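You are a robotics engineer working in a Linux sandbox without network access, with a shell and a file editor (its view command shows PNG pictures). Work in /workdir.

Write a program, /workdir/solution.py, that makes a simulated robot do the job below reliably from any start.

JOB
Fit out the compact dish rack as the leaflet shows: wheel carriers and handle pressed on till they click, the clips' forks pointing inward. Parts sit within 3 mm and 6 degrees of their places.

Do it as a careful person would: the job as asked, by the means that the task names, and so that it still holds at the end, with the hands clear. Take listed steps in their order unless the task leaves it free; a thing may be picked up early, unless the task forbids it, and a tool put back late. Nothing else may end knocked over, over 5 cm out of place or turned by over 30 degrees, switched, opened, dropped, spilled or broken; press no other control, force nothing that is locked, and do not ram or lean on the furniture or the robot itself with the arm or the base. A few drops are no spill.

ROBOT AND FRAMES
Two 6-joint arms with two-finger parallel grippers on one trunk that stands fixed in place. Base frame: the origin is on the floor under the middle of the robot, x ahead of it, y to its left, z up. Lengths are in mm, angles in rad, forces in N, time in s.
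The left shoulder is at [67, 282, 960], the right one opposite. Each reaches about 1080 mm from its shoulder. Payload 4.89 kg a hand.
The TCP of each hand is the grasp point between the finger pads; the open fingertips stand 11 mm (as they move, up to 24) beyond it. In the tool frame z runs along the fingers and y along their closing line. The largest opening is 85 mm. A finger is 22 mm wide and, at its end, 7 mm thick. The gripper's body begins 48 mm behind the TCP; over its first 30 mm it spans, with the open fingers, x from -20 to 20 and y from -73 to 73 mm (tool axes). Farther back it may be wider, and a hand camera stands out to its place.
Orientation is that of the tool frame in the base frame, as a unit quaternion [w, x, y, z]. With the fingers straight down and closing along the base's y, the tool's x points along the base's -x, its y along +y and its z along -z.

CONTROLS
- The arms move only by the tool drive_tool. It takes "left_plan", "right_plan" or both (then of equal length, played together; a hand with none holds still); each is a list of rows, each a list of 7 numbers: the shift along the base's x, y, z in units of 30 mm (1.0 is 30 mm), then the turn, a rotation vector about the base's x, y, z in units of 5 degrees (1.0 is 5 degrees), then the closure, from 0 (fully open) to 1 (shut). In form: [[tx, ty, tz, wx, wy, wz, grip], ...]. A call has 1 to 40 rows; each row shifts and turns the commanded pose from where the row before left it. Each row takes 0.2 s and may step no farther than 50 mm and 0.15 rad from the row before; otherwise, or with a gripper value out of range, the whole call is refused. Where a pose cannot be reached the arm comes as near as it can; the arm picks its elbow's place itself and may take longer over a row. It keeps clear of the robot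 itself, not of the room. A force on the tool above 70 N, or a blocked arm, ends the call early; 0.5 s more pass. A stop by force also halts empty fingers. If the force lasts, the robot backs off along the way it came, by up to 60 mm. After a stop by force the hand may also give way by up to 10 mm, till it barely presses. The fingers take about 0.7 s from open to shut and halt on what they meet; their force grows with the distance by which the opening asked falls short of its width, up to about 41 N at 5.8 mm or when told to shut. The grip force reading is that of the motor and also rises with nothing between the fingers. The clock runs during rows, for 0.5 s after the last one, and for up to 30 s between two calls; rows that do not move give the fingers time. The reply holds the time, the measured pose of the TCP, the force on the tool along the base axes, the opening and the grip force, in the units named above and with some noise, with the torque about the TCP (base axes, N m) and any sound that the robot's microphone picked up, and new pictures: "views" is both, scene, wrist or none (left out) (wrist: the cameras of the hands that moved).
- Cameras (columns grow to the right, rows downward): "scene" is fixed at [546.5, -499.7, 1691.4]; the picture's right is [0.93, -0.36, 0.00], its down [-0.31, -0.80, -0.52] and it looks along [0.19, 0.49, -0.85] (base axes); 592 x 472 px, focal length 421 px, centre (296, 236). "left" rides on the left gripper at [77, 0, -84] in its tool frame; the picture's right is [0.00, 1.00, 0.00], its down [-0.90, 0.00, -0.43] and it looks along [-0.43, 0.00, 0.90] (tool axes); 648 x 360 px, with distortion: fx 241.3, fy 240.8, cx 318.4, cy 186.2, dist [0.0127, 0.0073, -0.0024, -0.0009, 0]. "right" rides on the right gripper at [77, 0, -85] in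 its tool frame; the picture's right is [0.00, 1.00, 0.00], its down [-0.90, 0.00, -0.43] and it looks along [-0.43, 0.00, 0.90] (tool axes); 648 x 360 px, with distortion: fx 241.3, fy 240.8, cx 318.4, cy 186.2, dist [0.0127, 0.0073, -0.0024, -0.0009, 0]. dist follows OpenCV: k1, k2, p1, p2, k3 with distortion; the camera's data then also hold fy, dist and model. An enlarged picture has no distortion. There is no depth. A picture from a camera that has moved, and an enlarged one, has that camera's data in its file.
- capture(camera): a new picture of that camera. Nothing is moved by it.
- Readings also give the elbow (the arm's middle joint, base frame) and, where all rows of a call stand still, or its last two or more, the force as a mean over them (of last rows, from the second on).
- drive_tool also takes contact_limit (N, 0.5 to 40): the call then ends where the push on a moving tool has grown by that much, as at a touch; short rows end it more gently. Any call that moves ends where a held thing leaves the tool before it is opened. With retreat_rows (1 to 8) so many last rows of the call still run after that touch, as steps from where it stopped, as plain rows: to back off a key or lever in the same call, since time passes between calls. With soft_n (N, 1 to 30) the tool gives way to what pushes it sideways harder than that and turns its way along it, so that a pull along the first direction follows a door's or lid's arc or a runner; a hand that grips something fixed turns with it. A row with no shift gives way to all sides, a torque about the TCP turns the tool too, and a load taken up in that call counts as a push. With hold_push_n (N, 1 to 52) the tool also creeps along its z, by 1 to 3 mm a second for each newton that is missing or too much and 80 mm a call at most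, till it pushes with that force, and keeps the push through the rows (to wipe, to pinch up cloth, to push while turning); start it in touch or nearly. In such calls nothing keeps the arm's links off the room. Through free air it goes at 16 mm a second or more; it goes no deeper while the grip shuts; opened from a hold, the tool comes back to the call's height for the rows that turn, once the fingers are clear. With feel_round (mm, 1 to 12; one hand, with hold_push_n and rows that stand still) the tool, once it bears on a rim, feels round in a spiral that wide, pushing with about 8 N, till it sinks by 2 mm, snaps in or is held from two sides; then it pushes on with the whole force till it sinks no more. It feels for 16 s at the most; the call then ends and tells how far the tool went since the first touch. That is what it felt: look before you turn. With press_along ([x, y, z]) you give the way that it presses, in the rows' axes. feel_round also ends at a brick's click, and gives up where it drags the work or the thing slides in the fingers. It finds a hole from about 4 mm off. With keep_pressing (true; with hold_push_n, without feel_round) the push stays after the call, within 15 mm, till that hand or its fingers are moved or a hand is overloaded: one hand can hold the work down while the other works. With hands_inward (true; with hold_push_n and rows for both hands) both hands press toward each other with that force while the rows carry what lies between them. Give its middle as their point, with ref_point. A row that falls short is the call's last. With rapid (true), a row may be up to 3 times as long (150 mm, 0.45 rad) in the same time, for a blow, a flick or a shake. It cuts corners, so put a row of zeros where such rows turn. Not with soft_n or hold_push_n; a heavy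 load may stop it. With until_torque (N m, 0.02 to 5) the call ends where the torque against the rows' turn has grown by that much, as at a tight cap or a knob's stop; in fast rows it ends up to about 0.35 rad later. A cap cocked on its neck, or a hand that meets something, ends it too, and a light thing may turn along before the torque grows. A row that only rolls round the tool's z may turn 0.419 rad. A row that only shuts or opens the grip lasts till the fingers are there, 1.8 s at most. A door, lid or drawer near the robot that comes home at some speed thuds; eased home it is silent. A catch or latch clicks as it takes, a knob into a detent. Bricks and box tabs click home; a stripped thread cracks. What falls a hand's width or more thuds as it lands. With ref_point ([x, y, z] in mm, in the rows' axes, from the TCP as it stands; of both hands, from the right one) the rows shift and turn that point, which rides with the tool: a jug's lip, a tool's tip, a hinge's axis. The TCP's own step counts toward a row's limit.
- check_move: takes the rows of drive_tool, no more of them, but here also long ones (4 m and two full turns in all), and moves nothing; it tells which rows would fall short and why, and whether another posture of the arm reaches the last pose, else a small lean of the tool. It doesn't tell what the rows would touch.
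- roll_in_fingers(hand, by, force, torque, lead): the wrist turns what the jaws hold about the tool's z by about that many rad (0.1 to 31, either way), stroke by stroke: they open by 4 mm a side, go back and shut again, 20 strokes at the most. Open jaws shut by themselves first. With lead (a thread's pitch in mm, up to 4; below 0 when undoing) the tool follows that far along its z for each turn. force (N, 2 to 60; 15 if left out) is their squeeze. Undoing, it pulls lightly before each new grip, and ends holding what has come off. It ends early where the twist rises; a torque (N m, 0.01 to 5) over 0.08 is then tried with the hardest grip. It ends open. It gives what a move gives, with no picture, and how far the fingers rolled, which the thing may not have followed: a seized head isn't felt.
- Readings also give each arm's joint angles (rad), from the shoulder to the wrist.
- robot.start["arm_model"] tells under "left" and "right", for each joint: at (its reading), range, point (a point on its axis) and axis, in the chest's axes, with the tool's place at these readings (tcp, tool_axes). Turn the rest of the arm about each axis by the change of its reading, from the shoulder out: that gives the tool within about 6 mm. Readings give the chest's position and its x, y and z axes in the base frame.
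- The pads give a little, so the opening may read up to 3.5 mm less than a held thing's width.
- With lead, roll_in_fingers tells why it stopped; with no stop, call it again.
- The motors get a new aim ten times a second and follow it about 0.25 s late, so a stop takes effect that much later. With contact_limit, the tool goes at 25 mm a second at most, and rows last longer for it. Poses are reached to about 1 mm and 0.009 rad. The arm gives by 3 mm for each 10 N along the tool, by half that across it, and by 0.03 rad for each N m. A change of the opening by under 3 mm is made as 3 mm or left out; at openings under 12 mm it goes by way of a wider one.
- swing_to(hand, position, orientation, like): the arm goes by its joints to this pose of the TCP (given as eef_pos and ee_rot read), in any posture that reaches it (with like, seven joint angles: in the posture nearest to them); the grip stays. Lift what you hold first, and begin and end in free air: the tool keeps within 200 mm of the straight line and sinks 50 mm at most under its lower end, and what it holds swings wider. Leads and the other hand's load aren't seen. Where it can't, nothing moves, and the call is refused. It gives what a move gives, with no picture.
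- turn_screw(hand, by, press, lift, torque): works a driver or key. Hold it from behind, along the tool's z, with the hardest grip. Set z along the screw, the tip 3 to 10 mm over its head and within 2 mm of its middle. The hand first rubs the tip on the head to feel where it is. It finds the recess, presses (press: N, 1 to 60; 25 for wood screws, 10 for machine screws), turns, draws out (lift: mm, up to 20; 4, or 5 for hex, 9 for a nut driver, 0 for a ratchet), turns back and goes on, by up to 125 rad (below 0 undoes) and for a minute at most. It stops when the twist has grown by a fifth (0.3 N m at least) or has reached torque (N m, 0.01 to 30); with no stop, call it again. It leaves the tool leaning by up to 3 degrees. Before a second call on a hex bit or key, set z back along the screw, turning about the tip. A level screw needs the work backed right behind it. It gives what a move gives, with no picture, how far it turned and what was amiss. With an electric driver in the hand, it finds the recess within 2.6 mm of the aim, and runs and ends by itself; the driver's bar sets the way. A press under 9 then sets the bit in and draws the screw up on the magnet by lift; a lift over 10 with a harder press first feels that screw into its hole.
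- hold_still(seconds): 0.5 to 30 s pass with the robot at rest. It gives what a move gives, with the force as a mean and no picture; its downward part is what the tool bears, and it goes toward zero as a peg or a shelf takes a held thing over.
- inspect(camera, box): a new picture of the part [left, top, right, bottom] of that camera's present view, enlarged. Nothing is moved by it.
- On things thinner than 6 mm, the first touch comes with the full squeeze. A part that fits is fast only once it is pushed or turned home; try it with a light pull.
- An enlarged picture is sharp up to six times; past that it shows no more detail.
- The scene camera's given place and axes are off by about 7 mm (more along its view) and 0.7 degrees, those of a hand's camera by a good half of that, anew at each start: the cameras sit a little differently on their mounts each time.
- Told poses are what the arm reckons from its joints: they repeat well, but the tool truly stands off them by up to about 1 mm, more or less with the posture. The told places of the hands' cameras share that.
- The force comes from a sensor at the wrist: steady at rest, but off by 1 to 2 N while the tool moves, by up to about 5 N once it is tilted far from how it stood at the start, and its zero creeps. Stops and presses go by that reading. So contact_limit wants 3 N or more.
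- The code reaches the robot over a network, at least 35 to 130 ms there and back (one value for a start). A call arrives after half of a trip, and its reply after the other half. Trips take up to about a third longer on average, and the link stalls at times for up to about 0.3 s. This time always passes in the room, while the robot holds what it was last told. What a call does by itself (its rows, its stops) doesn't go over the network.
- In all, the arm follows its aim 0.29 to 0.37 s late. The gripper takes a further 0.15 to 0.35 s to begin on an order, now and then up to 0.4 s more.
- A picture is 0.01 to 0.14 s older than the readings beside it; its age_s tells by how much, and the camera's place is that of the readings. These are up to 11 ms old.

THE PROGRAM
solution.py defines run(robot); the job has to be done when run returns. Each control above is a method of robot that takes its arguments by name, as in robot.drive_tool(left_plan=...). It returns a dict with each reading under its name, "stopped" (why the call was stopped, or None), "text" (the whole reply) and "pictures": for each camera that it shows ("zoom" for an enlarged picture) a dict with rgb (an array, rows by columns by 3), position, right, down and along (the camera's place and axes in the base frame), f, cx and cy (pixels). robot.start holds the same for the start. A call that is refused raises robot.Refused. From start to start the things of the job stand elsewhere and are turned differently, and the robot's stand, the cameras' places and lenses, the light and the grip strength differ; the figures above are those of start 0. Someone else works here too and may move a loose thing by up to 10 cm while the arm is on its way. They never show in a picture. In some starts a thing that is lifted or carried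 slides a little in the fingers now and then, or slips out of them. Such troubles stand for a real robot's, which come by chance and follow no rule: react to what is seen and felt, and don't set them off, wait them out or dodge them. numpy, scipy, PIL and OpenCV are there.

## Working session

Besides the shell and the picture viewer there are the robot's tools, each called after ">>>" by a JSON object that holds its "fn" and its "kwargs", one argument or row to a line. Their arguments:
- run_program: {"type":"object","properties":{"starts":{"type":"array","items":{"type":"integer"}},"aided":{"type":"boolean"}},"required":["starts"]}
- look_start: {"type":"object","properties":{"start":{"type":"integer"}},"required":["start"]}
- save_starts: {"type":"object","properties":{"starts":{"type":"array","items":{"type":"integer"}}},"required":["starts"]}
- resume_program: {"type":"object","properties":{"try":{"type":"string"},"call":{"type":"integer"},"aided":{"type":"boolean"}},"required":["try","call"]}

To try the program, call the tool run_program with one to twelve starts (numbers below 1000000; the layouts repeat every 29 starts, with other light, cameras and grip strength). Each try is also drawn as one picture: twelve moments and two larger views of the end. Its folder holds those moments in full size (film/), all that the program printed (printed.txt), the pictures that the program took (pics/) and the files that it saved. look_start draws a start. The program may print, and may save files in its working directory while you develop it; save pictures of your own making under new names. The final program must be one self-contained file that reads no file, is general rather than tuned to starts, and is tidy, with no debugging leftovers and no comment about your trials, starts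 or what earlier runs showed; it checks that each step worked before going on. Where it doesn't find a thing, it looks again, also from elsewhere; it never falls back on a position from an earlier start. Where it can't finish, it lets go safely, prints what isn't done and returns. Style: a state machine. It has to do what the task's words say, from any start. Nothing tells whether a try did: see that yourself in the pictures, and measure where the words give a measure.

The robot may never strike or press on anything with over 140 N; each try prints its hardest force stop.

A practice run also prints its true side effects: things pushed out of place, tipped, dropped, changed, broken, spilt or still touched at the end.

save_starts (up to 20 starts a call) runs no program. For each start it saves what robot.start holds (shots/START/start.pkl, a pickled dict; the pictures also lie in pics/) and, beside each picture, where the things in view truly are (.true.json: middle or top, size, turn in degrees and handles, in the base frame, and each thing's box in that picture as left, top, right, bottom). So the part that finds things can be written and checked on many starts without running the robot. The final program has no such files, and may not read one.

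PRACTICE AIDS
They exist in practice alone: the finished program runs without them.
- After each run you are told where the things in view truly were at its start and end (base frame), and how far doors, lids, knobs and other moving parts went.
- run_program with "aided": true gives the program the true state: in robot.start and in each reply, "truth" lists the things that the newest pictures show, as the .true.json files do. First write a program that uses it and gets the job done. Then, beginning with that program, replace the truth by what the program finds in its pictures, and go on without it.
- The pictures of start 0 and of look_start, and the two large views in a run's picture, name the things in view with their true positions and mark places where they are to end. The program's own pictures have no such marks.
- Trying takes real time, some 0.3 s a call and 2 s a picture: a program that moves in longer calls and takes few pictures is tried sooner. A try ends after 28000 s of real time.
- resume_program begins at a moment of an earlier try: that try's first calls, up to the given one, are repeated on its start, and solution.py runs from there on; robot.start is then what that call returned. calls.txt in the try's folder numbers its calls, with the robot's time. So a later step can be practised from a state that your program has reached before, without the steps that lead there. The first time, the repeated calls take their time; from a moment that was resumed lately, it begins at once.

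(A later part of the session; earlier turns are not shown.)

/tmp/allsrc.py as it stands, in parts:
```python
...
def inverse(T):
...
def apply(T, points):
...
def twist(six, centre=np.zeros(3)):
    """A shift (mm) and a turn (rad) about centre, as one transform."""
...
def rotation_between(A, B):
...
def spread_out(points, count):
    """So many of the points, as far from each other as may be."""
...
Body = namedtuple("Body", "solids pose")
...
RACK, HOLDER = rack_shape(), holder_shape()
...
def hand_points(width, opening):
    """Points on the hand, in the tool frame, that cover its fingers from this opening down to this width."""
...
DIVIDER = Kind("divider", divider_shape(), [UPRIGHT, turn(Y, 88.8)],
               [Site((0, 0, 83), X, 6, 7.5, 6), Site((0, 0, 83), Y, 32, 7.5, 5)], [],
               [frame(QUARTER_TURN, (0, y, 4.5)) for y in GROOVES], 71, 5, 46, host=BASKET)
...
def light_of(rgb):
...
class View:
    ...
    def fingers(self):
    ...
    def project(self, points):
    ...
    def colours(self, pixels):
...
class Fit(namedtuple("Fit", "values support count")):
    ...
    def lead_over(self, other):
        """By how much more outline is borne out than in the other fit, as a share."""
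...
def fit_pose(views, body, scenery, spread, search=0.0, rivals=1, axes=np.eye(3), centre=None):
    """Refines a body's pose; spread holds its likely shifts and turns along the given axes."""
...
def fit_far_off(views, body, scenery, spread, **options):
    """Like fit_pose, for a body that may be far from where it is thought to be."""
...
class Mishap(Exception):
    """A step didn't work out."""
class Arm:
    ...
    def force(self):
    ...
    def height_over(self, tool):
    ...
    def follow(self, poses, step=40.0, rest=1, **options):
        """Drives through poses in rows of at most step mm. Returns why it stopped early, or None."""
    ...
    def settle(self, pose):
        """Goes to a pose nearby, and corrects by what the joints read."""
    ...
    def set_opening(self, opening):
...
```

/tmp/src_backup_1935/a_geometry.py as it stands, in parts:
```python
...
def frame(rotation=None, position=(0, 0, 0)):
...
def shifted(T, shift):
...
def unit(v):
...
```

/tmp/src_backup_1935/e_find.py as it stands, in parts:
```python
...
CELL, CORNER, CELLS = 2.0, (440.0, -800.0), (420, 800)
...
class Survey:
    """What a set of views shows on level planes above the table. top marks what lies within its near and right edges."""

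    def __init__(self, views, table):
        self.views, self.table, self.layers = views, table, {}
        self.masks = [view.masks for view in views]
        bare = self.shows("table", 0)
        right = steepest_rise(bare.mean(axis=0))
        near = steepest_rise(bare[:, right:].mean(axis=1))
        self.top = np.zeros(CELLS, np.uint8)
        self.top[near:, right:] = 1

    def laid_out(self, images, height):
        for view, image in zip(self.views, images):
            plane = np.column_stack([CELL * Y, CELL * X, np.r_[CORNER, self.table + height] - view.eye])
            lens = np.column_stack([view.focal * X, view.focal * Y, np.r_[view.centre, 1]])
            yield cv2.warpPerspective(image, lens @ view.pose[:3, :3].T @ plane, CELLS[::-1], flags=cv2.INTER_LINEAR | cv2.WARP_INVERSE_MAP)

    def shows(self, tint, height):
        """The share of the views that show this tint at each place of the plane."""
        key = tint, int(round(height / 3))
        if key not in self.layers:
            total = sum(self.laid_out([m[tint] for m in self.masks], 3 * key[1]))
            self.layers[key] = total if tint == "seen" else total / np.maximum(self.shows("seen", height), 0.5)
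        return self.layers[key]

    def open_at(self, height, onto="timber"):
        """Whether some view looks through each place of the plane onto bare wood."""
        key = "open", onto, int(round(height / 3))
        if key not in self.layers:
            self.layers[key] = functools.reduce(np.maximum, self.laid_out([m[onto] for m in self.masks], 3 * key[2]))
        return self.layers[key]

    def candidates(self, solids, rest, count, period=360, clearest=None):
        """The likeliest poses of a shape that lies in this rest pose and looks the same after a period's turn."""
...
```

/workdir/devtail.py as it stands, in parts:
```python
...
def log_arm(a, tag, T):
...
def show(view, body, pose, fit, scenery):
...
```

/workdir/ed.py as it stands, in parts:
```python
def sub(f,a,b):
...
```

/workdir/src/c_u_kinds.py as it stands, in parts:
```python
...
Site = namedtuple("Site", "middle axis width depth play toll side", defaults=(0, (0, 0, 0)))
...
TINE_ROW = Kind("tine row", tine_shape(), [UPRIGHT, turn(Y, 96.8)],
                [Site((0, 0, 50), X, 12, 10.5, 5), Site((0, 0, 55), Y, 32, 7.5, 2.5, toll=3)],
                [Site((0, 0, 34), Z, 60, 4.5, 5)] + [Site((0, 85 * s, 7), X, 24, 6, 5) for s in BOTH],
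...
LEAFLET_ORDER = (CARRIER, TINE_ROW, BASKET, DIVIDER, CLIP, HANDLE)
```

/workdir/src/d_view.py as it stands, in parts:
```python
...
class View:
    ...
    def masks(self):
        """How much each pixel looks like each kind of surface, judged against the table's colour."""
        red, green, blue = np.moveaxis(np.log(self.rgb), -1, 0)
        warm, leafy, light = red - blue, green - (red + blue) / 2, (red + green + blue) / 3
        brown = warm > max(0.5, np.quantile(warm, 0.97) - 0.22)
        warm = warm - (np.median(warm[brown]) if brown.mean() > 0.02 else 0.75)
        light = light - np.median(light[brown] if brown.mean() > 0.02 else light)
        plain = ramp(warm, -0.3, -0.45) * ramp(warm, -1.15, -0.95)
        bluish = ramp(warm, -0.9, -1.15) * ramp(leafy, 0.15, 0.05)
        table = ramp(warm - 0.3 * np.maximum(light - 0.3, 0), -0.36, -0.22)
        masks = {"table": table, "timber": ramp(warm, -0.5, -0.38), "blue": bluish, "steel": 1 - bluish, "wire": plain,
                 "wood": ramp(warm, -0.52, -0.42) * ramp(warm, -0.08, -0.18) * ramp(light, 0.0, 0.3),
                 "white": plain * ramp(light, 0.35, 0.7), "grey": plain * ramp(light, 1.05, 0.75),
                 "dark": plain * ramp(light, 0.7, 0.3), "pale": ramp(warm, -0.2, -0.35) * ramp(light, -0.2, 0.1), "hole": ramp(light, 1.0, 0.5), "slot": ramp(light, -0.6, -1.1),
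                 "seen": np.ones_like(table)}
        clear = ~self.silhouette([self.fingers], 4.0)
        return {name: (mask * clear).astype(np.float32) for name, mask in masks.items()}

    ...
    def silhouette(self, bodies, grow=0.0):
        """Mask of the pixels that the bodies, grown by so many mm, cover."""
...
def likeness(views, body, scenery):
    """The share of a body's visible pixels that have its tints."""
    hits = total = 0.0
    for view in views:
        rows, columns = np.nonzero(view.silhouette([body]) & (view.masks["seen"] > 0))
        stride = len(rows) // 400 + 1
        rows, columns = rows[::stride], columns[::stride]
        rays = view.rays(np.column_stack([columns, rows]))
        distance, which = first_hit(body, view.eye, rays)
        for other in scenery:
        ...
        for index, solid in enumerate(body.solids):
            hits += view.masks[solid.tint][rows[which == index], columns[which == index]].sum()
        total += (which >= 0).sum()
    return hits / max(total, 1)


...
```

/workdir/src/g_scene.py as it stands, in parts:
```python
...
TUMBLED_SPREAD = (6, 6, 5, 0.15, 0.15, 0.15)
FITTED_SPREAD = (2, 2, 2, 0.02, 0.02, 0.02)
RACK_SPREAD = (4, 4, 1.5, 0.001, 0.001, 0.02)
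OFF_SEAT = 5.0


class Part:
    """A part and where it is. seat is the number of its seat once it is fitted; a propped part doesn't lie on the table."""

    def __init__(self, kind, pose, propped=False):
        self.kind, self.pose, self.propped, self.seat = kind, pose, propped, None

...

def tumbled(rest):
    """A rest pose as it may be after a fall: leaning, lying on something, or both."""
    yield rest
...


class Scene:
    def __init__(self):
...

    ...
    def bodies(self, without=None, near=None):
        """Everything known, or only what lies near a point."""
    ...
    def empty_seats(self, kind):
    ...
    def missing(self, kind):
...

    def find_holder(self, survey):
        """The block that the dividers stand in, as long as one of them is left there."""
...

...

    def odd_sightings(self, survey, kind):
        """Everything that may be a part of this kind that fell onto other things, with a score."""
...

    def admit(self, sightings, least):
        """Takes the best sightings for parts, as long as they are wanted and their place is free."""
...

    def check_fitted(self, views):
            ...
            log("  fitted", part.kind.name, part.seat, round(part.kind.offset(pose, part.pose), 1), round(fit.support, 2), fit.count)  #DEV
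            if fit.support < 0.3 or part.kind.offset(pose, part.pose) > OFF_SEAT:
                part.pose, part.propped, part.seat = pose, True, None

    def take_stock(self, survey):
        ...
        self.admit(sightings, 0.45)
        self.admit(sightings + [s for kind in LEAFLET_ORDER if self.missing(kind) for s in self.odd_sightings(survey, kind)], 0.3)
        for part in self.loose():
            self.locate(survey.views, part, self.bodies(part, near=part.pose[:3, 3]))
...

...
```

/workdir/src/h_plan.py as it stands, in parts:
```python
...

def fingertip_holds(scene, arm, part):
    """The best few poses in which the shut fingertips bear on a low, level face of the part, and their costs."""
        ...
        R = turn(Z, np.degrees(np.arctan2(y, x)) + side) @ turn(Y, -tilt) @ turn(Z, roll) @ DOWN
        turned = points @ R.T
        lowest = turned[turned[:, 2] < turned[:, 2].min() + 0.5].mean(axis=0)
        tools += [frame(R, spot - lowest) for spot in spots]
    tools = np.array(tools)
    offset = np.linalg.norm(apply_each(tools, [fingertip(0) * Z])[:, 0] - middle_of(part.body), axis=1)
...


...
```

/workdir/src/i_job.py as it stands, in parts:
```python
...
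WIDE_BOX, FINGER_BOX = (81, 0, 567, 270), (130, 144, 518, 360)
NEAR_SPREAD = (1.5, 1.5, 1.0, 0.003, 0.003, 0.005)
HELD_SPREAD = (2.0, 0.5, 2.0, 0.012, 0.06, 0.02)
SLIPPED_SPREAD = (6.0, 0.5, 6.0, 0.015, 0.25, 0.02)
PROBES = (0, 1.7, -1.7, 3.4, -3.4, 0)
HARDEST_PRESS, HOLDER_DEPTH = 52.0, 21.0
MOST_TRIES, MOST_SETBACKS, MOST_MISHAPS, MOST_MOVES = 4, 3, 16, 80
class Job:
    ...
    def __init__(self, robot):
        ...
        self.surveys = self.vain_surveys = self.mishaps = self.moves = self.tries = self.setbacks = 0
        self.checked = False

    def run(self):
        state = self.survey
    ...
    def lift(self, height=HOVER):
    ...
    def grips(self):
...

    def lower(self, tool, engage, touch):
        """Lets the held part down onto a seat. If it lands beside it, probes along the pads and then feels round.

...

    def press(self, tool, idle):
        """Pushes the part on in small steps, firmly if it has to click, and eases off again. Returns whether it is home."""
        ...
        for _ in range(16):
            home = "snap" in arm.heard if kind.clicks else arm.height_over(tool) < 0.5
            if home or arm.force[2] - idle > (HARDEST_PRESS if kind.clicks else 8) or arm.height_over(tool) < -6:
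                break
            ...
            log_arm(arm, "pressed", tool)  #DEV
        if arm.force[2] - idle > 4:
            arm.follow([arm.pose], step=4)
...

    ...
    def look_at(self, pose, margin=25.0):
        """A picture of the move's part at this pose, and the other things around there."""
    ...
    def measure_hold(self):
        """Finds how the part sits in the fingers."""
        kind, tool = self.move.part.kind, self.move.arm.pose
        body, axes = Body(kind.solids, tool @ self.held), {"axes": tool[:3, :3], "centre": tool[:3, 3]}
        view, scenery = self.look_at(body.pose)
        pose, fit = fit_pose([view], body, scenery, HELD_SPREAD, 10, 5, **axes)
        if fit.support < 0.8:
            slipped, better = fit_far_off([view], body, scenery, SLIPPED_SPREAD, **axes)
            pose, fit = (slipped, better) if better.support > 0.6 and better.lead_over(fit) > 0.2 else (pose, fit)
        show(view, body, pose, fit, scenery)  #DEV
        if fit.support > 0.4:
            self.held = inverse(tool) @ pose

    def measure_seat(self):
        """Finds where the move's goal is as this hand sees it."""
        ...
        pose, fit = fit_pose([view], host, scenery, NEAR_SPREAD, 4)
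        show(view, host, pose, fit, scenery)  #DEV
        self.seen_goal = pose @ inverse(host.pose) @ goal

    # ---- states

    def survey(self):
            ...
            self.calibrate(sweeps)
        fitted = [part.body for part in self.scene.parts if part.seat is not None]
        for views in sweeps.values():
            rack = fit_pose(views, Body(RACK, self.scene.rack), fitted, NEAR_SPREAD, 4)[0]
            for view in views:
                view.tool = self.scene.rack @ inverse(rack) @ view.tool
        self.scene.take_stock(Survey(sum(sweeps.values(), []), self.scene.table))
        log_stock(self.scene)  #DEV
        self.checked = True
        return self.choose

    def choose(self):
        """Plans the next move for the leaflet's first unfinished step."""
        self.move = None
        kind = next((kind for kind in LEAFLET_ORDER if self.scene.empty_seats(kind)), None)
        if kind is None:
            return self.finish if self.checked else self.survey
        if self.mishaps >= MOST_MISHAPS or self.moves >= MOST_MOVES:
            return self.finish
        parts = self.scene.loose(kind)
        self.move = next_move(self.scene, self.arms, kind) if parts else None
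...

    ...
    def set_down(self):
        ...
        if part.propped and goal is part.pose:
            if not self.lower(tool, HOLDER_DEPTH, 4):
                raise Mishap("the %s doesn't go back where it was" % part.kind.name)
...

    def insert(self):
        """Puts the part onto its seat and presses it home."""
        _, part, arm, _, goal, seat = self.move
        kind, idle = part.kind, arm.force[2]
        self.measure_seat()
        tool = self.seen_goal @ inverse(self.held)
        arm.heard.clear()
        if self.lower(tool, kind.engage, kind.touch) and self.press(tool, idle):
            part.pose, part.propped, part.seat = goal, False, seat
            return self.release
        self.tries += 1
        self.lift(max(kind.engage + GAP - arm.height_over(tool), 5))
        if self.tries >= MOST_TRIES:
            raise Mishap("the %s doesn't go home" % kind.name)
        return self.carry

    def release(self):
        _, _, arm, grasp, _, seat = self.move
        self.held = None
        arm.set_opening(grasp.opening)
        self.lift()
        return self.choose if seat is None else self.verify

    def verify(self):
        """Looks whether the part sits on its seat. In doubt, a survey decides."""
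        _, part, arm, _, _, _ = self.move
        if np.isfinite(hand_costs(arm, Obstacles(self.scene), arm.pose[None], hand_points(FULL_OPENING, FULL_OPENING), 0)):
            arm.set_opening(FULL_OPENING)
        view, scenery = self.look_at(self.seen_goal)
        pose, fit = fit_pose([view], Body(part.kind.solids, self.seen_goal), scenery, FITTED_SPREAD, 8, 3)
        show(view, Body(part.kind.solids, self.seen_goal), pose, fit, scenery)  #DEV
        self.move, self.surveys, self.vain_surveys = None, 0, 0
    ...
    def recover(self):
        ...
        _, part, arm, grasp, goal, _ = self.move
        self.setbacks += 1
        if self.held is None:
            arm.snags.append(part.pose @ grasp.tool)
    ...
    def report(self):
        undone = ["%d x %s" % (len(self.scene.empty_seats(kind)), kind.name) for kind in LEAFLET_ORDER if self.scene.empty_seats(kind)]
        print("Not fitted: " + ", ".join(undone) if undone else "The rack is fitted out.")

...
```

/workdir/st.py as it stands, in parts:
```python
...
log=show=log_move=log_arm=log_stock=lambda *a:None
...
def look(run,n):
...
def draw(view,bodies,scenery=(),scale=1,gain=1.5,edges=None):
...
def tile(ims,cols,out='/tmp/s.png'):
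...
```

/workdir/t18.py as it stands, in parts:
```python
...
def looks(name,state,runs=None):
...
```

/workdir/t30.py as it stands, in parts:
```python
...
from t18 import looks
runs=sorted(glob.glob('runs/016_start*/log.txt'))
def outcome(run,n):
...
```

View /tmp/s.png

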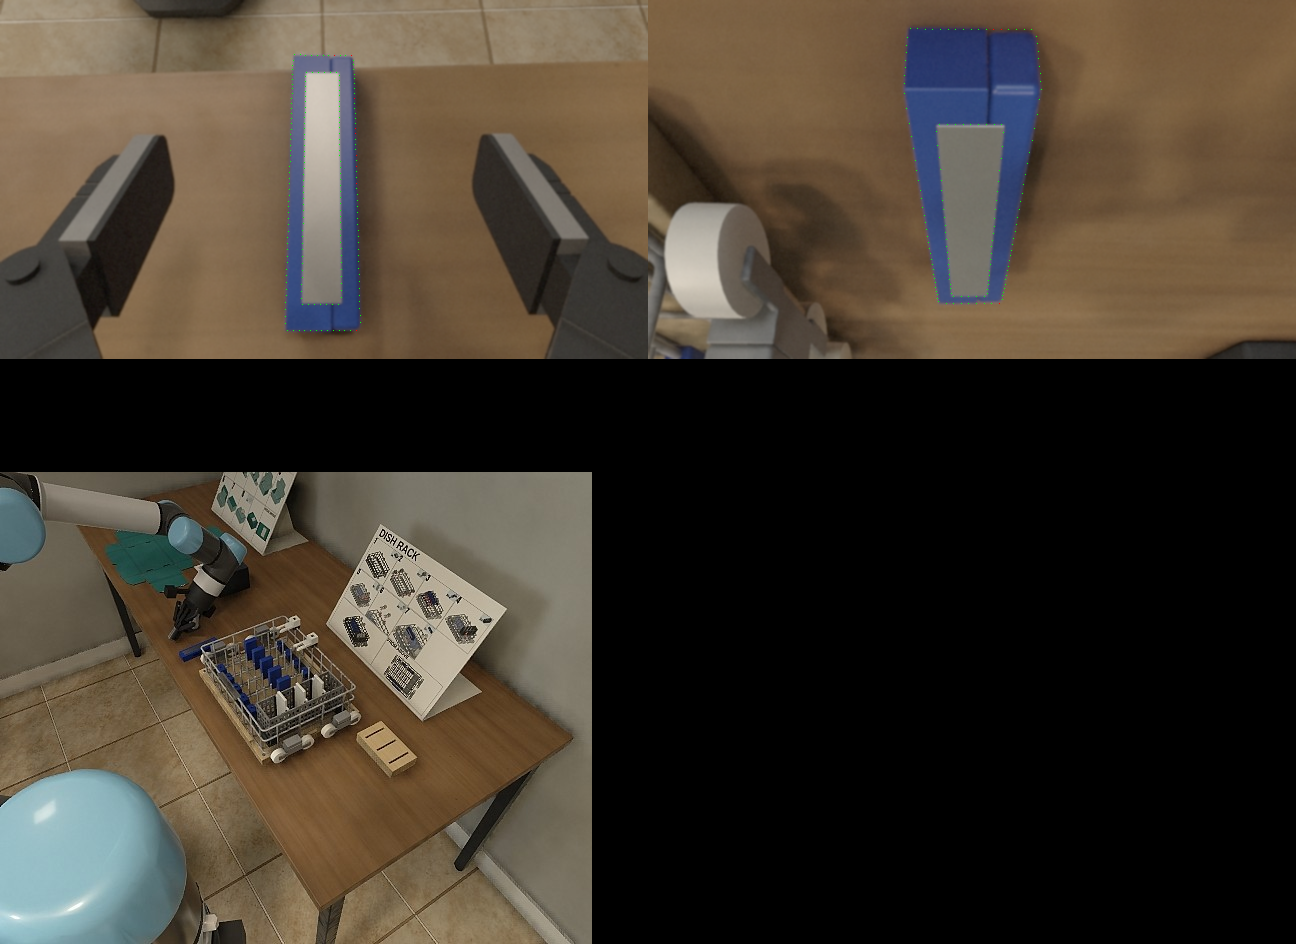

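```bash
cd /workdir && cat > t31.py <<'E'
from st import *
from t18 import looks
L=looks('divider','carry',sorted(glob.glob('runs/016_start*/log.txt')))+looks('divider','sight')
def swung_to_end(view, pose):
    pivot, way = view.tool[:3, 3], view.tool[:3, 1]
    side = 25.5 * np.sign(apply(inverse(pose), view.eye)[1])
    strip = view.project(apply(pose, [[(x, side, z) for z in np.arange(55, -70, -0.5)] for x in (-0.8, 0, 0.8)]))[0]
    light = light_of(view.colours(strip)).max(axis=0)
    fall = light[:-12] - light[12:]
    first = np.argmax(np.abs(fall) > 0.2)
    end = strip[1, first + 6 + np.abs(fall[first:first+12]).argmax()]
    swings = [twist(np.r_[0, 0, 0, angle * way], pivot) @ pose for angle in np.arange(-0.4, 0.4, 0.002)]
    return min(swings, key=lambda T: np.linalg.norm(view.project(apply(T, (0, side, 0)))[0] - end)), light, end
ims=[]
for run,n in L:
    v,so,p0,p,sc=look(run,n)
    if v.width>20: continue
    q,light,end=swung_to_end(v,p0)
    a=np.degrees(rotation_between(p0,q))@v.tool[:3,1]
    im=draw(v,[],sc,scale=2); x,y=((end+.5)*2-.5).round().astype(int)
    im=np.pad(im,((100,200),(60,60),(0,0)))[y+50:y+230,x+30:x+90].copy(); cv2.line(im,(0,50),(15,50),(255,0,0)); cv2.line(im,(45,50),(60,50),(255,0,0))
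    cv2.putText(im,run[9:]+'#%d'%n,(2,12),0,.4,(255,255,0)); cv2.putText(im,'%.1f'%a,(2,170),0,.4,(255,255,0)); ims.append(im)
tile(ims,20); print(len(ims))
E
python3 t31.py
```

```text
Traceback (most recent call last):
  File "/workdir/t31.py", line 17, in <module>
    if v.width>20: continue
       ^^^^^^^
AttributeError: 'View' object has no attribute 'width'
```

View /tmp/s.png

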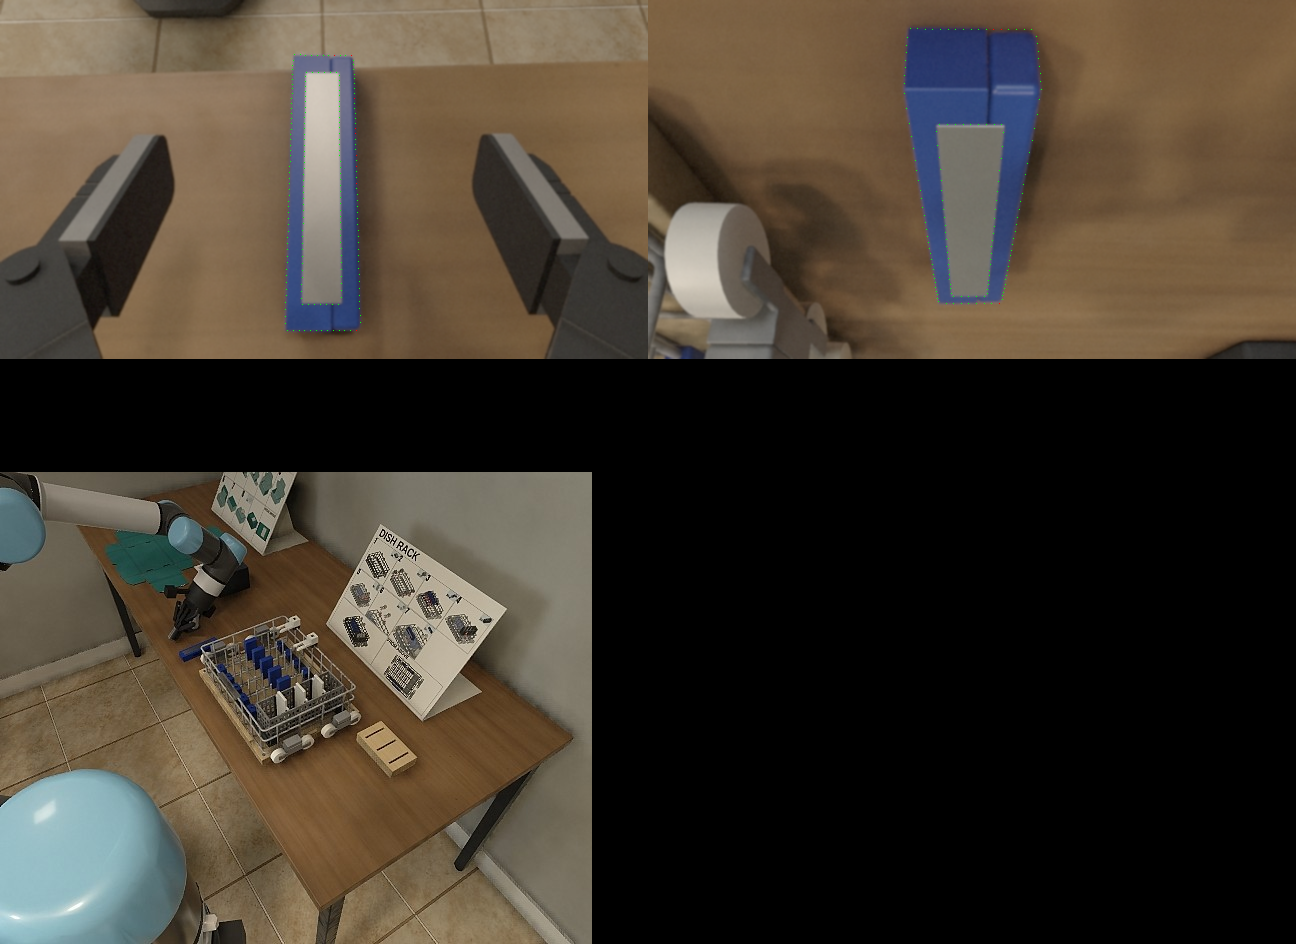

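```bash
cd /workdir && sed -i 's/    if v.width>20: continue/    if abs(v.tool[:3,1]@p0[:3,0])<.9: continue/' t31.py && python3 t31.py
```

```text
62
```

View /tmp/s.png

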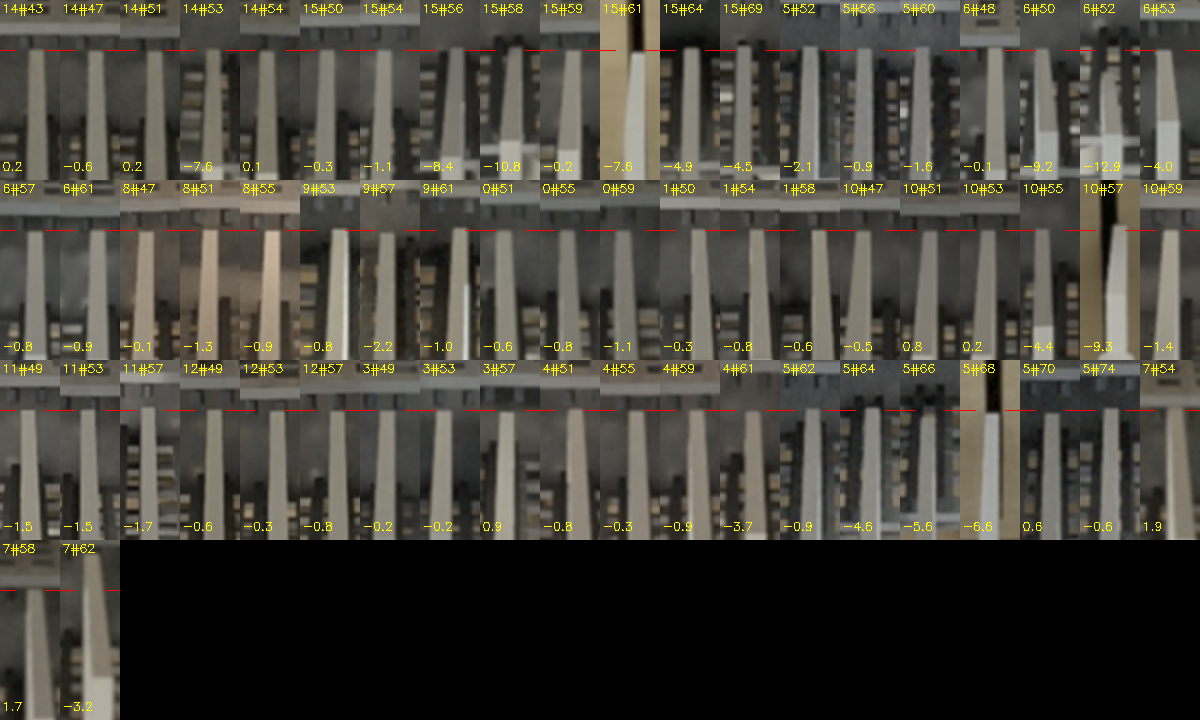

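```bash
cd /workdir && cp -r src old/src_016 && cat ed.py && cat > /tmp/p.py <<'E'
import sys; sys.path.insert(0,'/workdir')
from ed import sub
sub('src/g_scene.py','''RACK_SPREAD = (4, 4, 1.5, 0.001, 0.001, 0.02)
''','''RACK_SPREAD = (4, 4, 1.5, 0.001, 0.001, 0.02)
NEAR_SPREAD = (1.5, 1.5, 1.0, 0.003, 0.003, 0.005)
HELD_SPREAD = (2.0, 0.5, 2.0, 0.012, 0.06, 0.02)
SLIPPED_SPREAD = (6.0, 0.5, 6.0, 0.015, 0.25, 0.02)
SIDEWAYS_SPREAD = (0.1, 0.6, 0.1, 0.012, 0.001, 0.02)
''')
sub('src/i_job.py','''NEAR_SPREAD = (1.5, 1.5, 1.0, 0.003, 0.003, 0.005)
HELD_SPREAD = (2.0, 0.5, 2.0, 0.012, 0.06, 0.02)
SLIPPED_SPREAD = (6.0, 0.5, 6.0, 0.015, 0.25, 0.02)
''','')
sub('src/g_scene.py','''def tumbled(rest):''','''def swung_to_tip(view, pose, corner):
    """A held divider's pose, swung between the pads till this lower corner lies where its narrow side is seen to end."""
    strip = view.project(apply(pose, corner + np.arange(55, -70, -0.5)[:, None] * Z))[0]
    light = light_of(view.colours(strip[None]))[0]
    change = np.abs(light[12:] - light[:-12])
    first = np.argmax(change > 0.2)
    tip = strip[first + 6 + change[first:first + 12].argmax()]
    swings = [twist(np.r_[0, 0, 0, angle * view.tool[:3, 1]], view.tool[:3, 3]) @ pose for angle in np.arange(-0.3, 0.3, 0.002)]
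    return min(swings, key=lambda T: np.linalg.norm(view.project(apply(T, corner))[0] - tip)) if change[first] > 0.2 else pose


def fit_held(view, kind, pose, scenery):
    """Measures a part in the fingers. A divider that is seen edge-on shows little but its tip."""
    body, axes = Body(kind.solids, pose), {"axes": view.tool[:3, :3], "centre": view.tool[:3, 3]}
    eye = apply(inverse(pose), view.eye)
    if kind is DIVIDER and abs(eye[0]) < 10 and abs(eye[1]) > 40:
        pose = swung_to_tip(view, fit_pose([view], body, scenery, SIDEWAYS_SPREAD, 3, **axes)[0], 25.5 * np.sign(eye[1]) * Y)
        return fit_pose([view], Body(kind.solids, pose), scenery, HELD_SPREAD, **axes)
    pose, fit = fit_pose([view], body, scenery, HELD_SPREAD, 10, 5, **axes)
    if fit.support < 0.8:
        slipped, better = fit_far_off([view], body, scenery, SLIPPED_SPREAD, **axes)
        if better.support > 0.6 and better.lead_over(fit) > 0.2:
            return slipped, better
    return pose, fit


def tumbled(rest):''')
sub('src/i_job.py','''        kind, tool = self.move.part.kind, self.move.arm.pose
        body, axes = Body(kind.solids, tool @ self.held), {"axes": tool[:3, :3], "centre": tool[:3, 3]}
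        view, scenery = self.look_at(body.pose)
        pose, fit = fit_pose([view], body, scenery, HELD_SPREAD, 10, 5, **axes)
        if fit.support < 0.8:
            slipped, better = fit_far_off([view], body, scenery, SLIPPED_SPREAD, **axes)
            pose, fit = (slipped, better) if better.support > 0.6 and better.lead_over(fit) > 0.2 else (pose, fit)
        show(view, body, pose, fit, scenery)  #DEV
''','''        kind, tool = self.move.part.kind, self.move.arm.pose
        view, scenery = self.look_at(tool @ self.held)
        pose, fit = fit_held(view, kind, tool @ self.held, scenery)
        show(view, Body(kind.solids, tool @ self.held), pose, fit, scenery)  #DEV
''')
E
python3 /tmp/p.py && cat > t31.py <<'E'
from st import *
from t18 import looks
L=looks('divider','carry',sorted(glob.glob('runs/016_start*/log.txt')))+looks('divider','sight')
ims=[]
for run,n in L:
    v,so,p0,p,sc=look(run,n)
    if abs(v.tool[:3,1]@p0[:3,0])<.9: continue
    q,f=fit_held(v,DIVIDER,p0,sc); eye=apply(inverse(q),v.eye)
    end=v.project(apply(q,25.5*np.sign(eye[1])*Y))[0]
    a=np.degrees(rotation_between(p0,q))@v.tool[:3,1]
    im=draw(v,[],sc,scale=2); x,y=((end+.5)*2-.5).round().astype(int)
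    im=np.pad(im,((100,200),(60,60),(0,0)))[y+70:y+190,x+30:x+90].copy(); cv2.line(im,(0,30),(15,30),(255,0,0)); cv2.line(im,(45,30),(60,30),(255,0,0)); cv2.line(im,(30,15),(30,25),(255,0,0))
    cv2.putText(im,run[9:]+'#%d'%n,(2,12),0,.4,(255,255,0)); cv2.putText(im,'%.1f'%a,(2,100),0,.4,(255,255,0)); cv2.putText(im,'%.2f %d'%(f.support,abs(eye[1])),(2,115),0,.4,(255,255,0)); ims.append(im)
tile(ims,21); print(len(ims))
E
python3 t31.py
```

```text
def sub(f,a,b):
    f='/workdir/'+f
    s=open(f).read(); assert s.count(a)==1,(f,a,s.count(a)); open(f,'w').write(s.replace(a,b))
62
```

View /tmp/s.png

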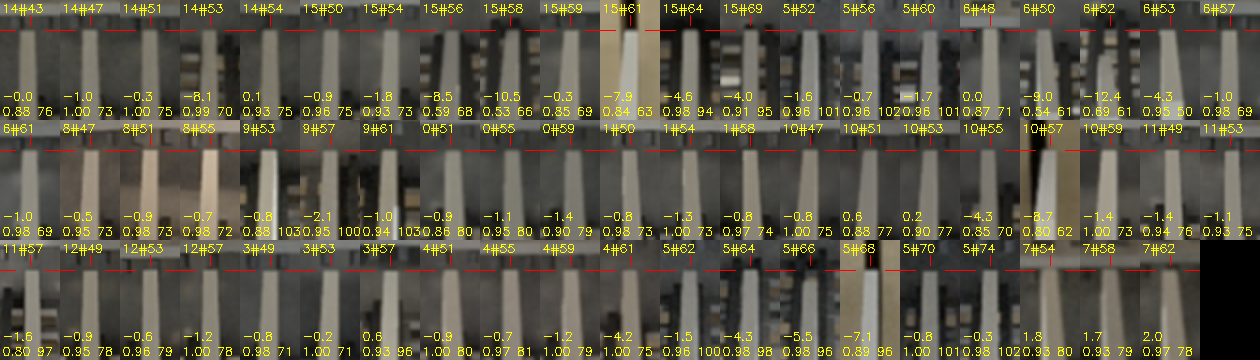

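```bash
cd /workdir && cat > /tmp/p.py <<'E'
import sys; sys.path.insert(0,'/workdir')
from ed import sub
J='src/i_job.py'
sub(J,'PROBES = (0, 1.7, -1.7, 3.4, -3.4, 0)\n','''# Where a part is let down in turn: along the pads and across them.
PROBES = ((0, 0), (1.7, 0), (-1.7, 0), (0, 1.3), (0, -1.3), (3.4, 0), (-3.4, 0))
''')
s=open('/workdir/'+J).read()
a=s.index('    def lower(self'); b=s.index('    def press(self')
s=s[:a]+'''    def lower(self, tool, engage, inside, touch):
        """Lets the held part down onto a seat, probing around it more widely with each try.

        Returns whether the part got in, which is when the hand comes nearer to the tool pose than inside.
        """
        arm, height = self.move.arm, engage + 4
        for offset in (1 + self.tries / 2) * np.array(PROBES) @ unit(tool[:3, :2].T * (1, 1, 0)):
            arm.settle(shifted(tool, offset + height * Z))
            arm.follow([shifted(tool, offset - 2 * Z)], contact_limit=touch)
            log_arm(arm, "probe" if offset.any() else "in", tool)  #DEV
            if arm.height_over(tool) < inside or not self.grips():
                return self.grips()
            height = max(height, arm.height_over(tool) + 3)
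            arm.follow([shifted(arm.aim, (height - arm.height_over(tool)) * Z)])
        return False

'''+s[b:]
a=s.index('    def insert(self'); b=s.index('    def release(self')
s=s[:a]+'''    def insert(self):
        """Puts the part onto its seat and presses it home."""
        _, part, arm, _, goal, seat = self.move
        kind, self.idle = part.kind, arm.force[2]
        self.measure_seat()
        tool = self.seen_goal @ inverse(self.held)
        arm.heard.clear()
        if self.lower(tool, kind.engage, kind.engage - 3.5 if kind.clicks else kind.engage / 2, kind.touch):
            part.pose, part.propped, part.seat = goal, False, seat
            return self.release if self.press(tool) else self.push
        self.tries += 1
        if self.tries >= MOST_TRIES:
            raise Mishap("the %s doesn't go onto its seat" % kind.name)
        return self.carry

    def push(self):
        """Pushes a part that sticks on its seat home with the shut fingertips. Pulling it off would lift the rack."""
        _, part, arm, grasp, _, _ = self.move
        self.held = None
        arm.set_opening(grasp.opening)
        self.lift()
        arm.set_opening(0)
        tool = fingertips_on(apply(self.seen_goal, part.kind.corners[:, 2].max() * Z), arm.pose[:3, :3])
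        arm.settle(shifted(tool, arm.height_over(tool) * Z))
        arm.follow([tool], contact_limit=part.kind.touch)
        log_arm(arm, "pushed", tool)  #DEV
        part.stuck = not self.press(tool)
        self.lift()
        return self.verify

'''+s[b:]
open('/workdir/'+J,'w').write(s)
sub(J,'def press(self, tool, idle):','def press(self, tool):')
sub(J,'''            home = "snap" in arm.heard if kind.clicks else arm.height_over(tool) < 0.5
            if home or arm.force[2] - idle > (HARDEST_PRESS if kind.clicks else 8) or arm.height_over(tool) < -6:''','''            home = "snap" in arm.heard if kind.clicks else arm.height_over(tool) < 0.5
            if home or arm.force[2] - self.idle > (HARDEST_PRESS if kind.clicks else 8) or arm.height_over(tool) < -6:''')
sub(J,'if arm.force[2] - idle > 4:','if arm.force[2] - self.idle > 4:')
sub(J,'self.lower(tool, HOLDER_DEPTH, 4)','self.lower(tool, HOLDER_DEPTH, HOLDER_DEPTH / 2, 4)')
sub(J,'''        self.checked = False

    def run''','''        self.idle, self.checked, self.unsure = 0.0, False, False

    def run''')
sub(J,'''        show(view, host, pose, fit, scenery)  #DEV
''','''        show(view, host, pose, fit, scenery)  #DEV
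        if fit.support < 0.42:
            raise Mishap("the seat of the %s isn't where it should be" % kind.name)
''')
sub(J,'''        fitted = [part.body for part in self.scene.parts if part.seat is not None]
        for views in sweeps.values():
            rack = fit_pose(views, Body(RACK, self.scene.rack), fitted, NEAR_SPREAD, 4)[0]
            for view in views:
                view.tool = self.scene.rack @ inverse(rack) @ view.tool
''','''        for views in sweeps.values():
            self.scene.align(views)
''')
sub(J,'''        self.checked = True
        return self.choose''','''        self.checked, self.unsure = True, False
        return self.choose''')
sub(J,'''        self.move = None
        kind = next((kind for kind in LEAFLET_ORDER if self.scene.empty_seats(kind)), None)
        if kind is None:
            return self.finish if self.checked else self.survey
''','''        self.move = None
        kind = next((kind for kind in LEAFLET_ORDER if self.scene.empty_seats(kind)), None)
        if self.unsure or (kind is None and not self.checked):
            return self.survey
        if kind is None:
            return self.finish
''')
sub(J,'''        self.setbacks += 1
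        if self.held is None:''','''        self.setbacks, self.unsure = self.setbacks + 1, True
        if self.held is None:''')
sub(J,'''        print("Not fitted: " + ", ".join(undone) if undone else "The rack is fitted out.")''',
'''        undone += ["a %s that isn't pressed home" % part.kind.name for part in self.scene.parts if part.stuck]
        print("Not done: " + ", ".join(undone) if undone else "The rack is fitted out.")''')
G='src/g_scene.py'
sub(G,'self.kind, self.pose, self.propped, self.seat = kind, pose, propped, None','self.kind, self.pose, self.propped, self.seat, self.stuck = kind, pose, propped, None, False')
sub(G,'''    def find_holder(self, survey):''','''    def align(self, views):
        """Shifts one hand's views so that they show the rack where it is known to be, unless the rack has moved."""
        fitted = [part for part in self.parts if part.seat is not None]
        rack, fit = fit_pose(views, Body(RACK, self.rack), [part.body for part in fitted], NEAR_SPREAD, 4)
        log("  aligned", rack[:3, 3] - self.rack[:3, 3], round(fit.support, 2))  #DEV
        if fit.support < 0.45:
            moved, better = fit_far_off(views, Body(RACK, self.rack), [], MOVED_SPREAD)
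            if better.lead_over(fit) > 0.1:
                for part in fitted:
                    part.pose = moved @ inverse(self.rack) @ part.pose
                self.rack = rack = moved
        for view in views:
            view.tool = self.rack @ inverse(rack) @ view.tool

    def find_holder(self, survey):''')
sub(G,'NEAR_SPREAD = (','MOVED_SPREAD = (8, 8, 4, 0.025, 0.025, 0.04)\nNEAR_SPREAD = (')
sub(G,'''            if fit.support < 0.3 or part.kind.offset(pose, part.pose) > OFF_SEAT:
                part.pose, part.propped, part.seat = pose, True, None''','''            if fit.support < 0.3 or part.kind.offset(pose, part.pose) > (part.kind.engage if part.kind.clicks else OFF_SEAT):
                part.pose, part.propped, part.seat, part.stuck = pose, True, None, False''')
H='src/h_plan.py'
sub(H,'''def fingertip_holds(scene, arm, part):''','''def fingertips_on(spot, R):
    """The tool pose, so turned, in which the shut fingertips bear on a spot from above."""
    points = hand_points(0, 0) @ R.T
    return frame(R, spot - points[points[:, 2] < points[:, 2].min() + 0.5].mean(axis=0))


def fingertip_holds(scene, arm, part):''')
sub(H,'''        turned = points @ R.T
        lowest = turned[turned[:, 2] < turned[:, 2].min() + 0.5].mean(axis=0)
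        tools += [frame(R, spot - lowest) for spot in spots]
''','''        tools += list(shifted(fingertips_on(0, R), spots))
''')
sub('src/c_u_kinds.py','Site((0, 0, 55), Y, 32, 7.5, 2.5, toll=3)','Site((0, 0, 55), Y, 32, 7.5, 1.7, toll=3)')
E
python3 /tmp/p.py; cat src/a_geometry.py
```

```text
"""Fits out the compact dish rack in the leaflet's order.

Each hand camera is calibrated on the rack and on its own fingers. Parts are found by
their colours, then measured by fitting models of their outlines to the pictures. A part
that one grasp can't take to its place is set down on the table and taken anew.
Lengths are in mm, forces in N; poses are 4 x 4 matrices.
"""
import functools
import itertools
from collections import namedtuple

import cv2
import numpy as np
from scipy import ndimage
from scipy.spatial import ConvexHull
from scipy.spatial.transform import Rotation

# ---------------------------------------------------------------- geometry

X, Y, Z = np.eye(3)


def turn(axis, degrees):
    return Rotation.from_rotvec(np.radians(degrees) * np.asarray(axis, float)).as_matrix()


def frame(rotation=None, position=(0, 0, 0)):
    T = np.eye(4)
    if rotation is not None:
        T[:3, :3] = rotation
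    T[:3, 3] = position
    return T


def inverse(T):
    return frame(T[:3, :3].T, -T[:3, :3].T @ T[:3, 3])


def apply(T, points):
    return np.asarray(points, float) @ T[:3, :3].T + T[:3, 3]


def apply_each(poses, points):
    return points @ np.swapaxes(poses[:, :3, :3], 1, 2) + poses[:, None, :3, 3]


def shifted(T, shift):
    moved = np.array(T, float)
    moved[..., :3, 3] += shift
    return moved


def twist(six, centre=np.zeros(3)):
    """A shift (mm) and a turn (rad) about centre, as one transform."""
    R = Rotation.from_rotvec(six[3:]).as_matrix()
    return frame(R, six[:3] + centre - R @ centre)


def rotation_between(A, B):
    return Rotation.from_matrix(B[:3, :3] @ A[:3, :3].T).as_rotvec()


def gap(A, B):
    """How far two poses lie apart, in mm and in degrees."""
    return np.linalg.norm(A[:3, 3] - B[:3, 3]), np.degrees(np.linalg.norm(rotation_between(A, B)))


def unit(v):
    return v / np.maximum(np.linalg.norm(v, axis=-1, keepdims=True), 1e-9)


def ramp(value, zero, one):
    return np.clip((value - zero) / (one - zero), 0.0, 1.0)


def spread_out(points, count):
    """So many of the points, as far from each other as may be."""
    chosen, distance = [0], np.full(len(points), np.inf)
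    for _ in range(min(count, len(points)) - 1):
        distance = np.minimum(distance, np.linalg.norm(points - points[chosen[-1]], axis=1))
        chosen.append(distance.argmax())
    return points[chosen]


class Solid:
    """A convex piece: the hull of its corners, grown by a radius. Only traced ones give edges."""

    def __init__(self, corners, tint, radius=0.0, traced=True):
        self.corners, self.tint = np.asarray(corners, float), tint
        self.radius, self.traced = radius, traced
        points = self.corners
        if len(points) == 2:
            along = unit(points[1] - points[0])
            side = unit(np.cross(along, (0.3, 0.5, 0.81)))
            ring = [turn(along, a) @ side * 0.01 for a in range(0, 360, 45)]
            points = (points[:, None] + ring).reshape(-1, 3)
        planes = ConvexHull(points).equations
        planes = planes[np.unique(planes.round(4) + 0.0, axis=0, return_index=True)[1]]
        self.planes = planes - (0, 0, 0, radius)


Body = namedtuple("Body", "solids pose")


def about(half, middle=0.0):
    return middle - half, middle + half


def box(x, y, z, tint, radius=0.0, traced=True):
    spans = [(min(s) + radius, max(s) - radius) for s in (x, y, z)]
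    return Solid(list(itertools.product(*spans)), tint, radius, traced)


def rod(start, end, radius, tint):
    return Solid([start, end], tint, radius)


def corners_of(solids):
    return np.concatenate([s.corners + sign * s.radius * axis
                           for s in solids for sign in (-1, 1) for axis in (X, Y, Z)])


def middle_of(body):
    corners = apply(body.pose, corners_of(body.solids))
    return (corners.min(axis=0) + corners.max(axis=0)) / 2


def depth_inside(solids, points):
    """How deep points lie in the solids; negative outside."""
    return np.max([-(points @ s.planes[:, :3].T + s.planes[:, 3]).max(axis=-1) for s in solids], axis=0)


def first_hit(body, origins, ways):
    """Distance along each ray to the first solid of body, and that solid's index."""
    local = inverse(body.pose)
    origins, ways = np.atleast_2d(apply(local, origins)), np.atleast_2d(ways) @ local[:3, :3].T
    count = len(origins + ways)
    nearest, which = np.full(count, np.inf), np.full(count, -1)
    for index, solid in enumerate(body.solids if count else ()):
        slope = solid.planes[:, :3] @ ways.T
        slope[np.abs(slope) < 1e-9] = 1e-9
        reach = -(solid.planes[:, :3] @ origins.T + solid.planes[:, 3:]) / slope
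        enter = np.where(slope < 0, reach, 0).max(axis=0)
        hit = (enter < np.where(slope > 0, reach, np.inf).min(axis=0)) & (enter < nearest)
        nearest[hit], which[hit] = enter[hit], index
    return nearest, which
```

```bash
cd /workdir && cat > /tmp/p.py <<'E'
import sys; sys.path.insert(0,'/workdir')
from ed import sub
sub('src/h_plan.py','''        tools += list(shifted(fingertips_on(0, R), spots))
''','''        bearing = fingertips_on(0, R)
        tools += [shifted(bearing, spot) for spot in spots]
''')
V='src/d_view.py'
sub(V,'''"""How much each pixel looks like each kind of surface, judged against the table's colour."""''','''"""How much each pixel looks like each kind of surface, from 0 to 255, judged against the table's colour."""''')
sub(V,'return {name: (mask * clear).astype(np.float32) for name, mask in masks.items()}','return {name: (255 * mask * clear).astype(np.uint8) for name, mask in masks.items()}')
sub(V,'hits += view.masks[solid.tint][rows[which == index], columns[which == index]].sum()','hits += view.masks[solid.tint][rows[which == index], columns[which == index]].sum() / 255')
F='src/e_find.py'
sub(F,'''    """What a set of views shows on level planes above the table. top marks what lies within its near and right edges."""

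    def __init__(self, views, table):
        self.views, self.table, self.layers = views, table, {}
        self.masks = [view.masks for view in views]
        bare = self.shows("table", 0)
''','''    """What a set of views shows on level planes above the table, leaving out what some bodies cover.

    top marks what lies within the table's near and right edges.
    """

    def __init__(self, views, table, left_out=()):
        self.views, self.table, self.layers = views, table, {}
        free = [~view.silhouette(left_out, 2.0) for view in views]
        self.masks = [{tint: mask * f for tint, mask in view.masks.items()} for view, f in zip(views, free)]
        bare = self.shows("table", 0).astype(float)
''')
sub(F,'''            yield cv2.warpPerspective(image, lens @ view.pose[:3, :3].T @ plane, CELLS[::-1], flags=cv2.INTER_LINEAR | cv2.WARP_INVERSE_MAP)
''','''            yield cv2.warpPerspective(image / np.float32(255), lens @ view.pose[:3, :3].T @ plane, CELLS[::-1],
                                      flags=cv2.INTER_LINEAR | cv2.WARP_INVERSE_MAP)
''')
sub(F,'''            self.layers[key] = total if tint == "seen" else total / np.maximum(self.shows("seen", height), 0.5)
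''','''            share = total if tint == "seen" else total / np.maximum(self.shows("seen", height), 0.5)
            self.layers[key] = share.astype(np.float16)
''')
sub(F,'''            self.layers[key] = functools.reduce(np.maximum, self.laid_out([m[onto] for m in self.masks], 3 * key[2]))
''','''            best = functools.reduce(np.maximum, self.laid_out([m[onto] for m in self.masks], 3 * key[2]))
            self.layers[key] = best.astype(np.float16)
''')
G='src/g_scene.py'
s=open('/workdir/'+G).read()
a=s.index('def tumbled(rest):'); b=s.index('class Scene:')
s=s[:a]+'''def tumbled(kind):
    """Poses in which a part may lie after a fall: any side up, on the table or on something low."""
    ways = unit(np.concatenate([[rest[2, :3] for rest in kind.looks], np.random.default_rng(0).normal(size=(900, 3))]))
    ways = ways[ways[:, 0] < 1e-6] if len(kind.twins) > 1 else ways
    for up in spread_out(ways, 80 // len(kind.twins)):
        side = unit(np.cross(up, (0.3, 0.5, 0.81)))
        R = np.array([side, np.cross(up, side), up])
        for height in (0, 12, 24):
            yield frame(R, (height - (kind.corners @ up).min()) * Z)


'''+s[b:]
a=s.index('    def odd_sightings('); b=s.index('    def admit(')
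s=s[:a]+'''    def odd_sightings(self, views, kind):
        """Everything that may be a part of this kind that fell onto other things, with a score."""
        known, survey = self.bodies(), Survey(views, self.table, [p.body for p in self.parts])
        found = [candidate for rest in tumbled(kind) for candidate in survey.candidates(kind.solids, rest, 2)]
        for _, rough in sorted(found, key=lambda candidate: -candidate[0])[:16]:
            pose, fit = fit_far_off(views, Body(kind.solids, rough), known, TUMBLED_SPREAD)
            yield fit.support * likeness(views, Body(kind.solids, pose), known), Part(kind, pose, propped=True)

'''+s[b:]
open('/workdir/'+G,'w').write(s)
sub(G,'''        self.admit(sightings + [s for kind in LEAFLET_ORDER if self.missing(kind) for s in self.odd_sightings(survey, kind)], 0.3)
''','''        sightings += [s for kind in LEAFLET_ORDER if self.missing(kind) for s in self.odd_sightings(survey.views, kind)]
        self.admit(sightings, 0.3)
''')
E
python3 /tmp/p.py; cat t28.py; ls runs/016_start6 | grep -v look | tr '\n' ' '; ls runs/014_start10 | grep -v look | tr '\n' ' '
```

```text
from st import *
import resource
def log_(*a): print(*a)
for a in sys.argv[1:]:
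    run,call=a.split(':'); call=int(call)
    S=sorted(int(f[-6:-3]) for f in glob.glob(f'runs/{run}/state*.gz')); prev=max([s for s in S if s<call] or [call])
    j=state(run,prev); V=survey(run,call); t=time.time()
    if prev==call: j.scene.parts=[]; j.scene.holder=None
    sc=j.scene; sc.take_stock(Survey(V,sc.table))
    print(a,'%.0fs'%(time.time()-t),resource.getrusage(0).ru_maxrss//1000,'MB',{k.name: sc.missing(k) for k in LEAFLET_ORDER if sc.missing(k)}, ' '.join('%s.r%d%s(%d,%d)%.2f' % (p.kind.name[:4], p.kind.rest_of(p.pose), '^' * p.propped, *p.pose[:2, 3], p.score) for p in sc.loose()))
calls.txt film film.png log.txt pics printed.txt solution.py state024.gz state049.gz state073.gz state089.gz state112.gz state118.gz state140.gz state158.gz state182.gz state195.gz state218.gz state236.gz state253.gz state273.gz state291.gz state309.gz state334.gz state416.gz state452.gz state473.gz state495.gz state517.gz state536.gz state561.gz state582.gz survey024.pkl survey140.pkl survey218.pkl survey582.pkl trouble117.jpg trouble193.jpg truth.pkl calls.txt film film.png log.txt pics printed.txt solution.py state024.gz state043.gz state063.gz state081.gz state095.gz state111.gz state130.gz state147.gz state165.gz state193.gz state210.gz state228.gz state250.gz state270.gz state315.gz state339.gz state357.gz state369.gz state392.gz state401.gz state424.gz state435.gz state458.gz state473.gz state488.gz state511.gz state524.gz state546.gz state568.gz state575.gz state581.gz state587.gz state593.gz state599.gz state605.gz state611.gz state617.gz state623.gz state629.gz state635.gz state641.gz state647.gz state653.gz state659.gz state665.gz state671.gz state677.gz state683.gz state689.gz survey024.pkl survey339.pkl survey392.pkl survey424.pkl survey458.pkl survey511.pkl survey546.pkl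 survey568.pkl trouble305.jpg trouble313.jpg trouble367.jpg trouble399.jpg trouble433.jpg trouble486.jpg trouble522.jpg trouble575.jpg trouble581.jpg trouble587.jpg trouble593.jpg trouble599.jpg trouble605.jpg trouble611.jpg trouble617.jpg trouble623.jpg trouble629.jpg trouble635.jpg trouble641.jpg trouble647.jpg trouble653.jpg trouble659.jpg trouble665.jpg trouble671.jpg trouble677.jpg trouble683.jpg trouble689.jpg trouble695.jpg truth.pkl 
```

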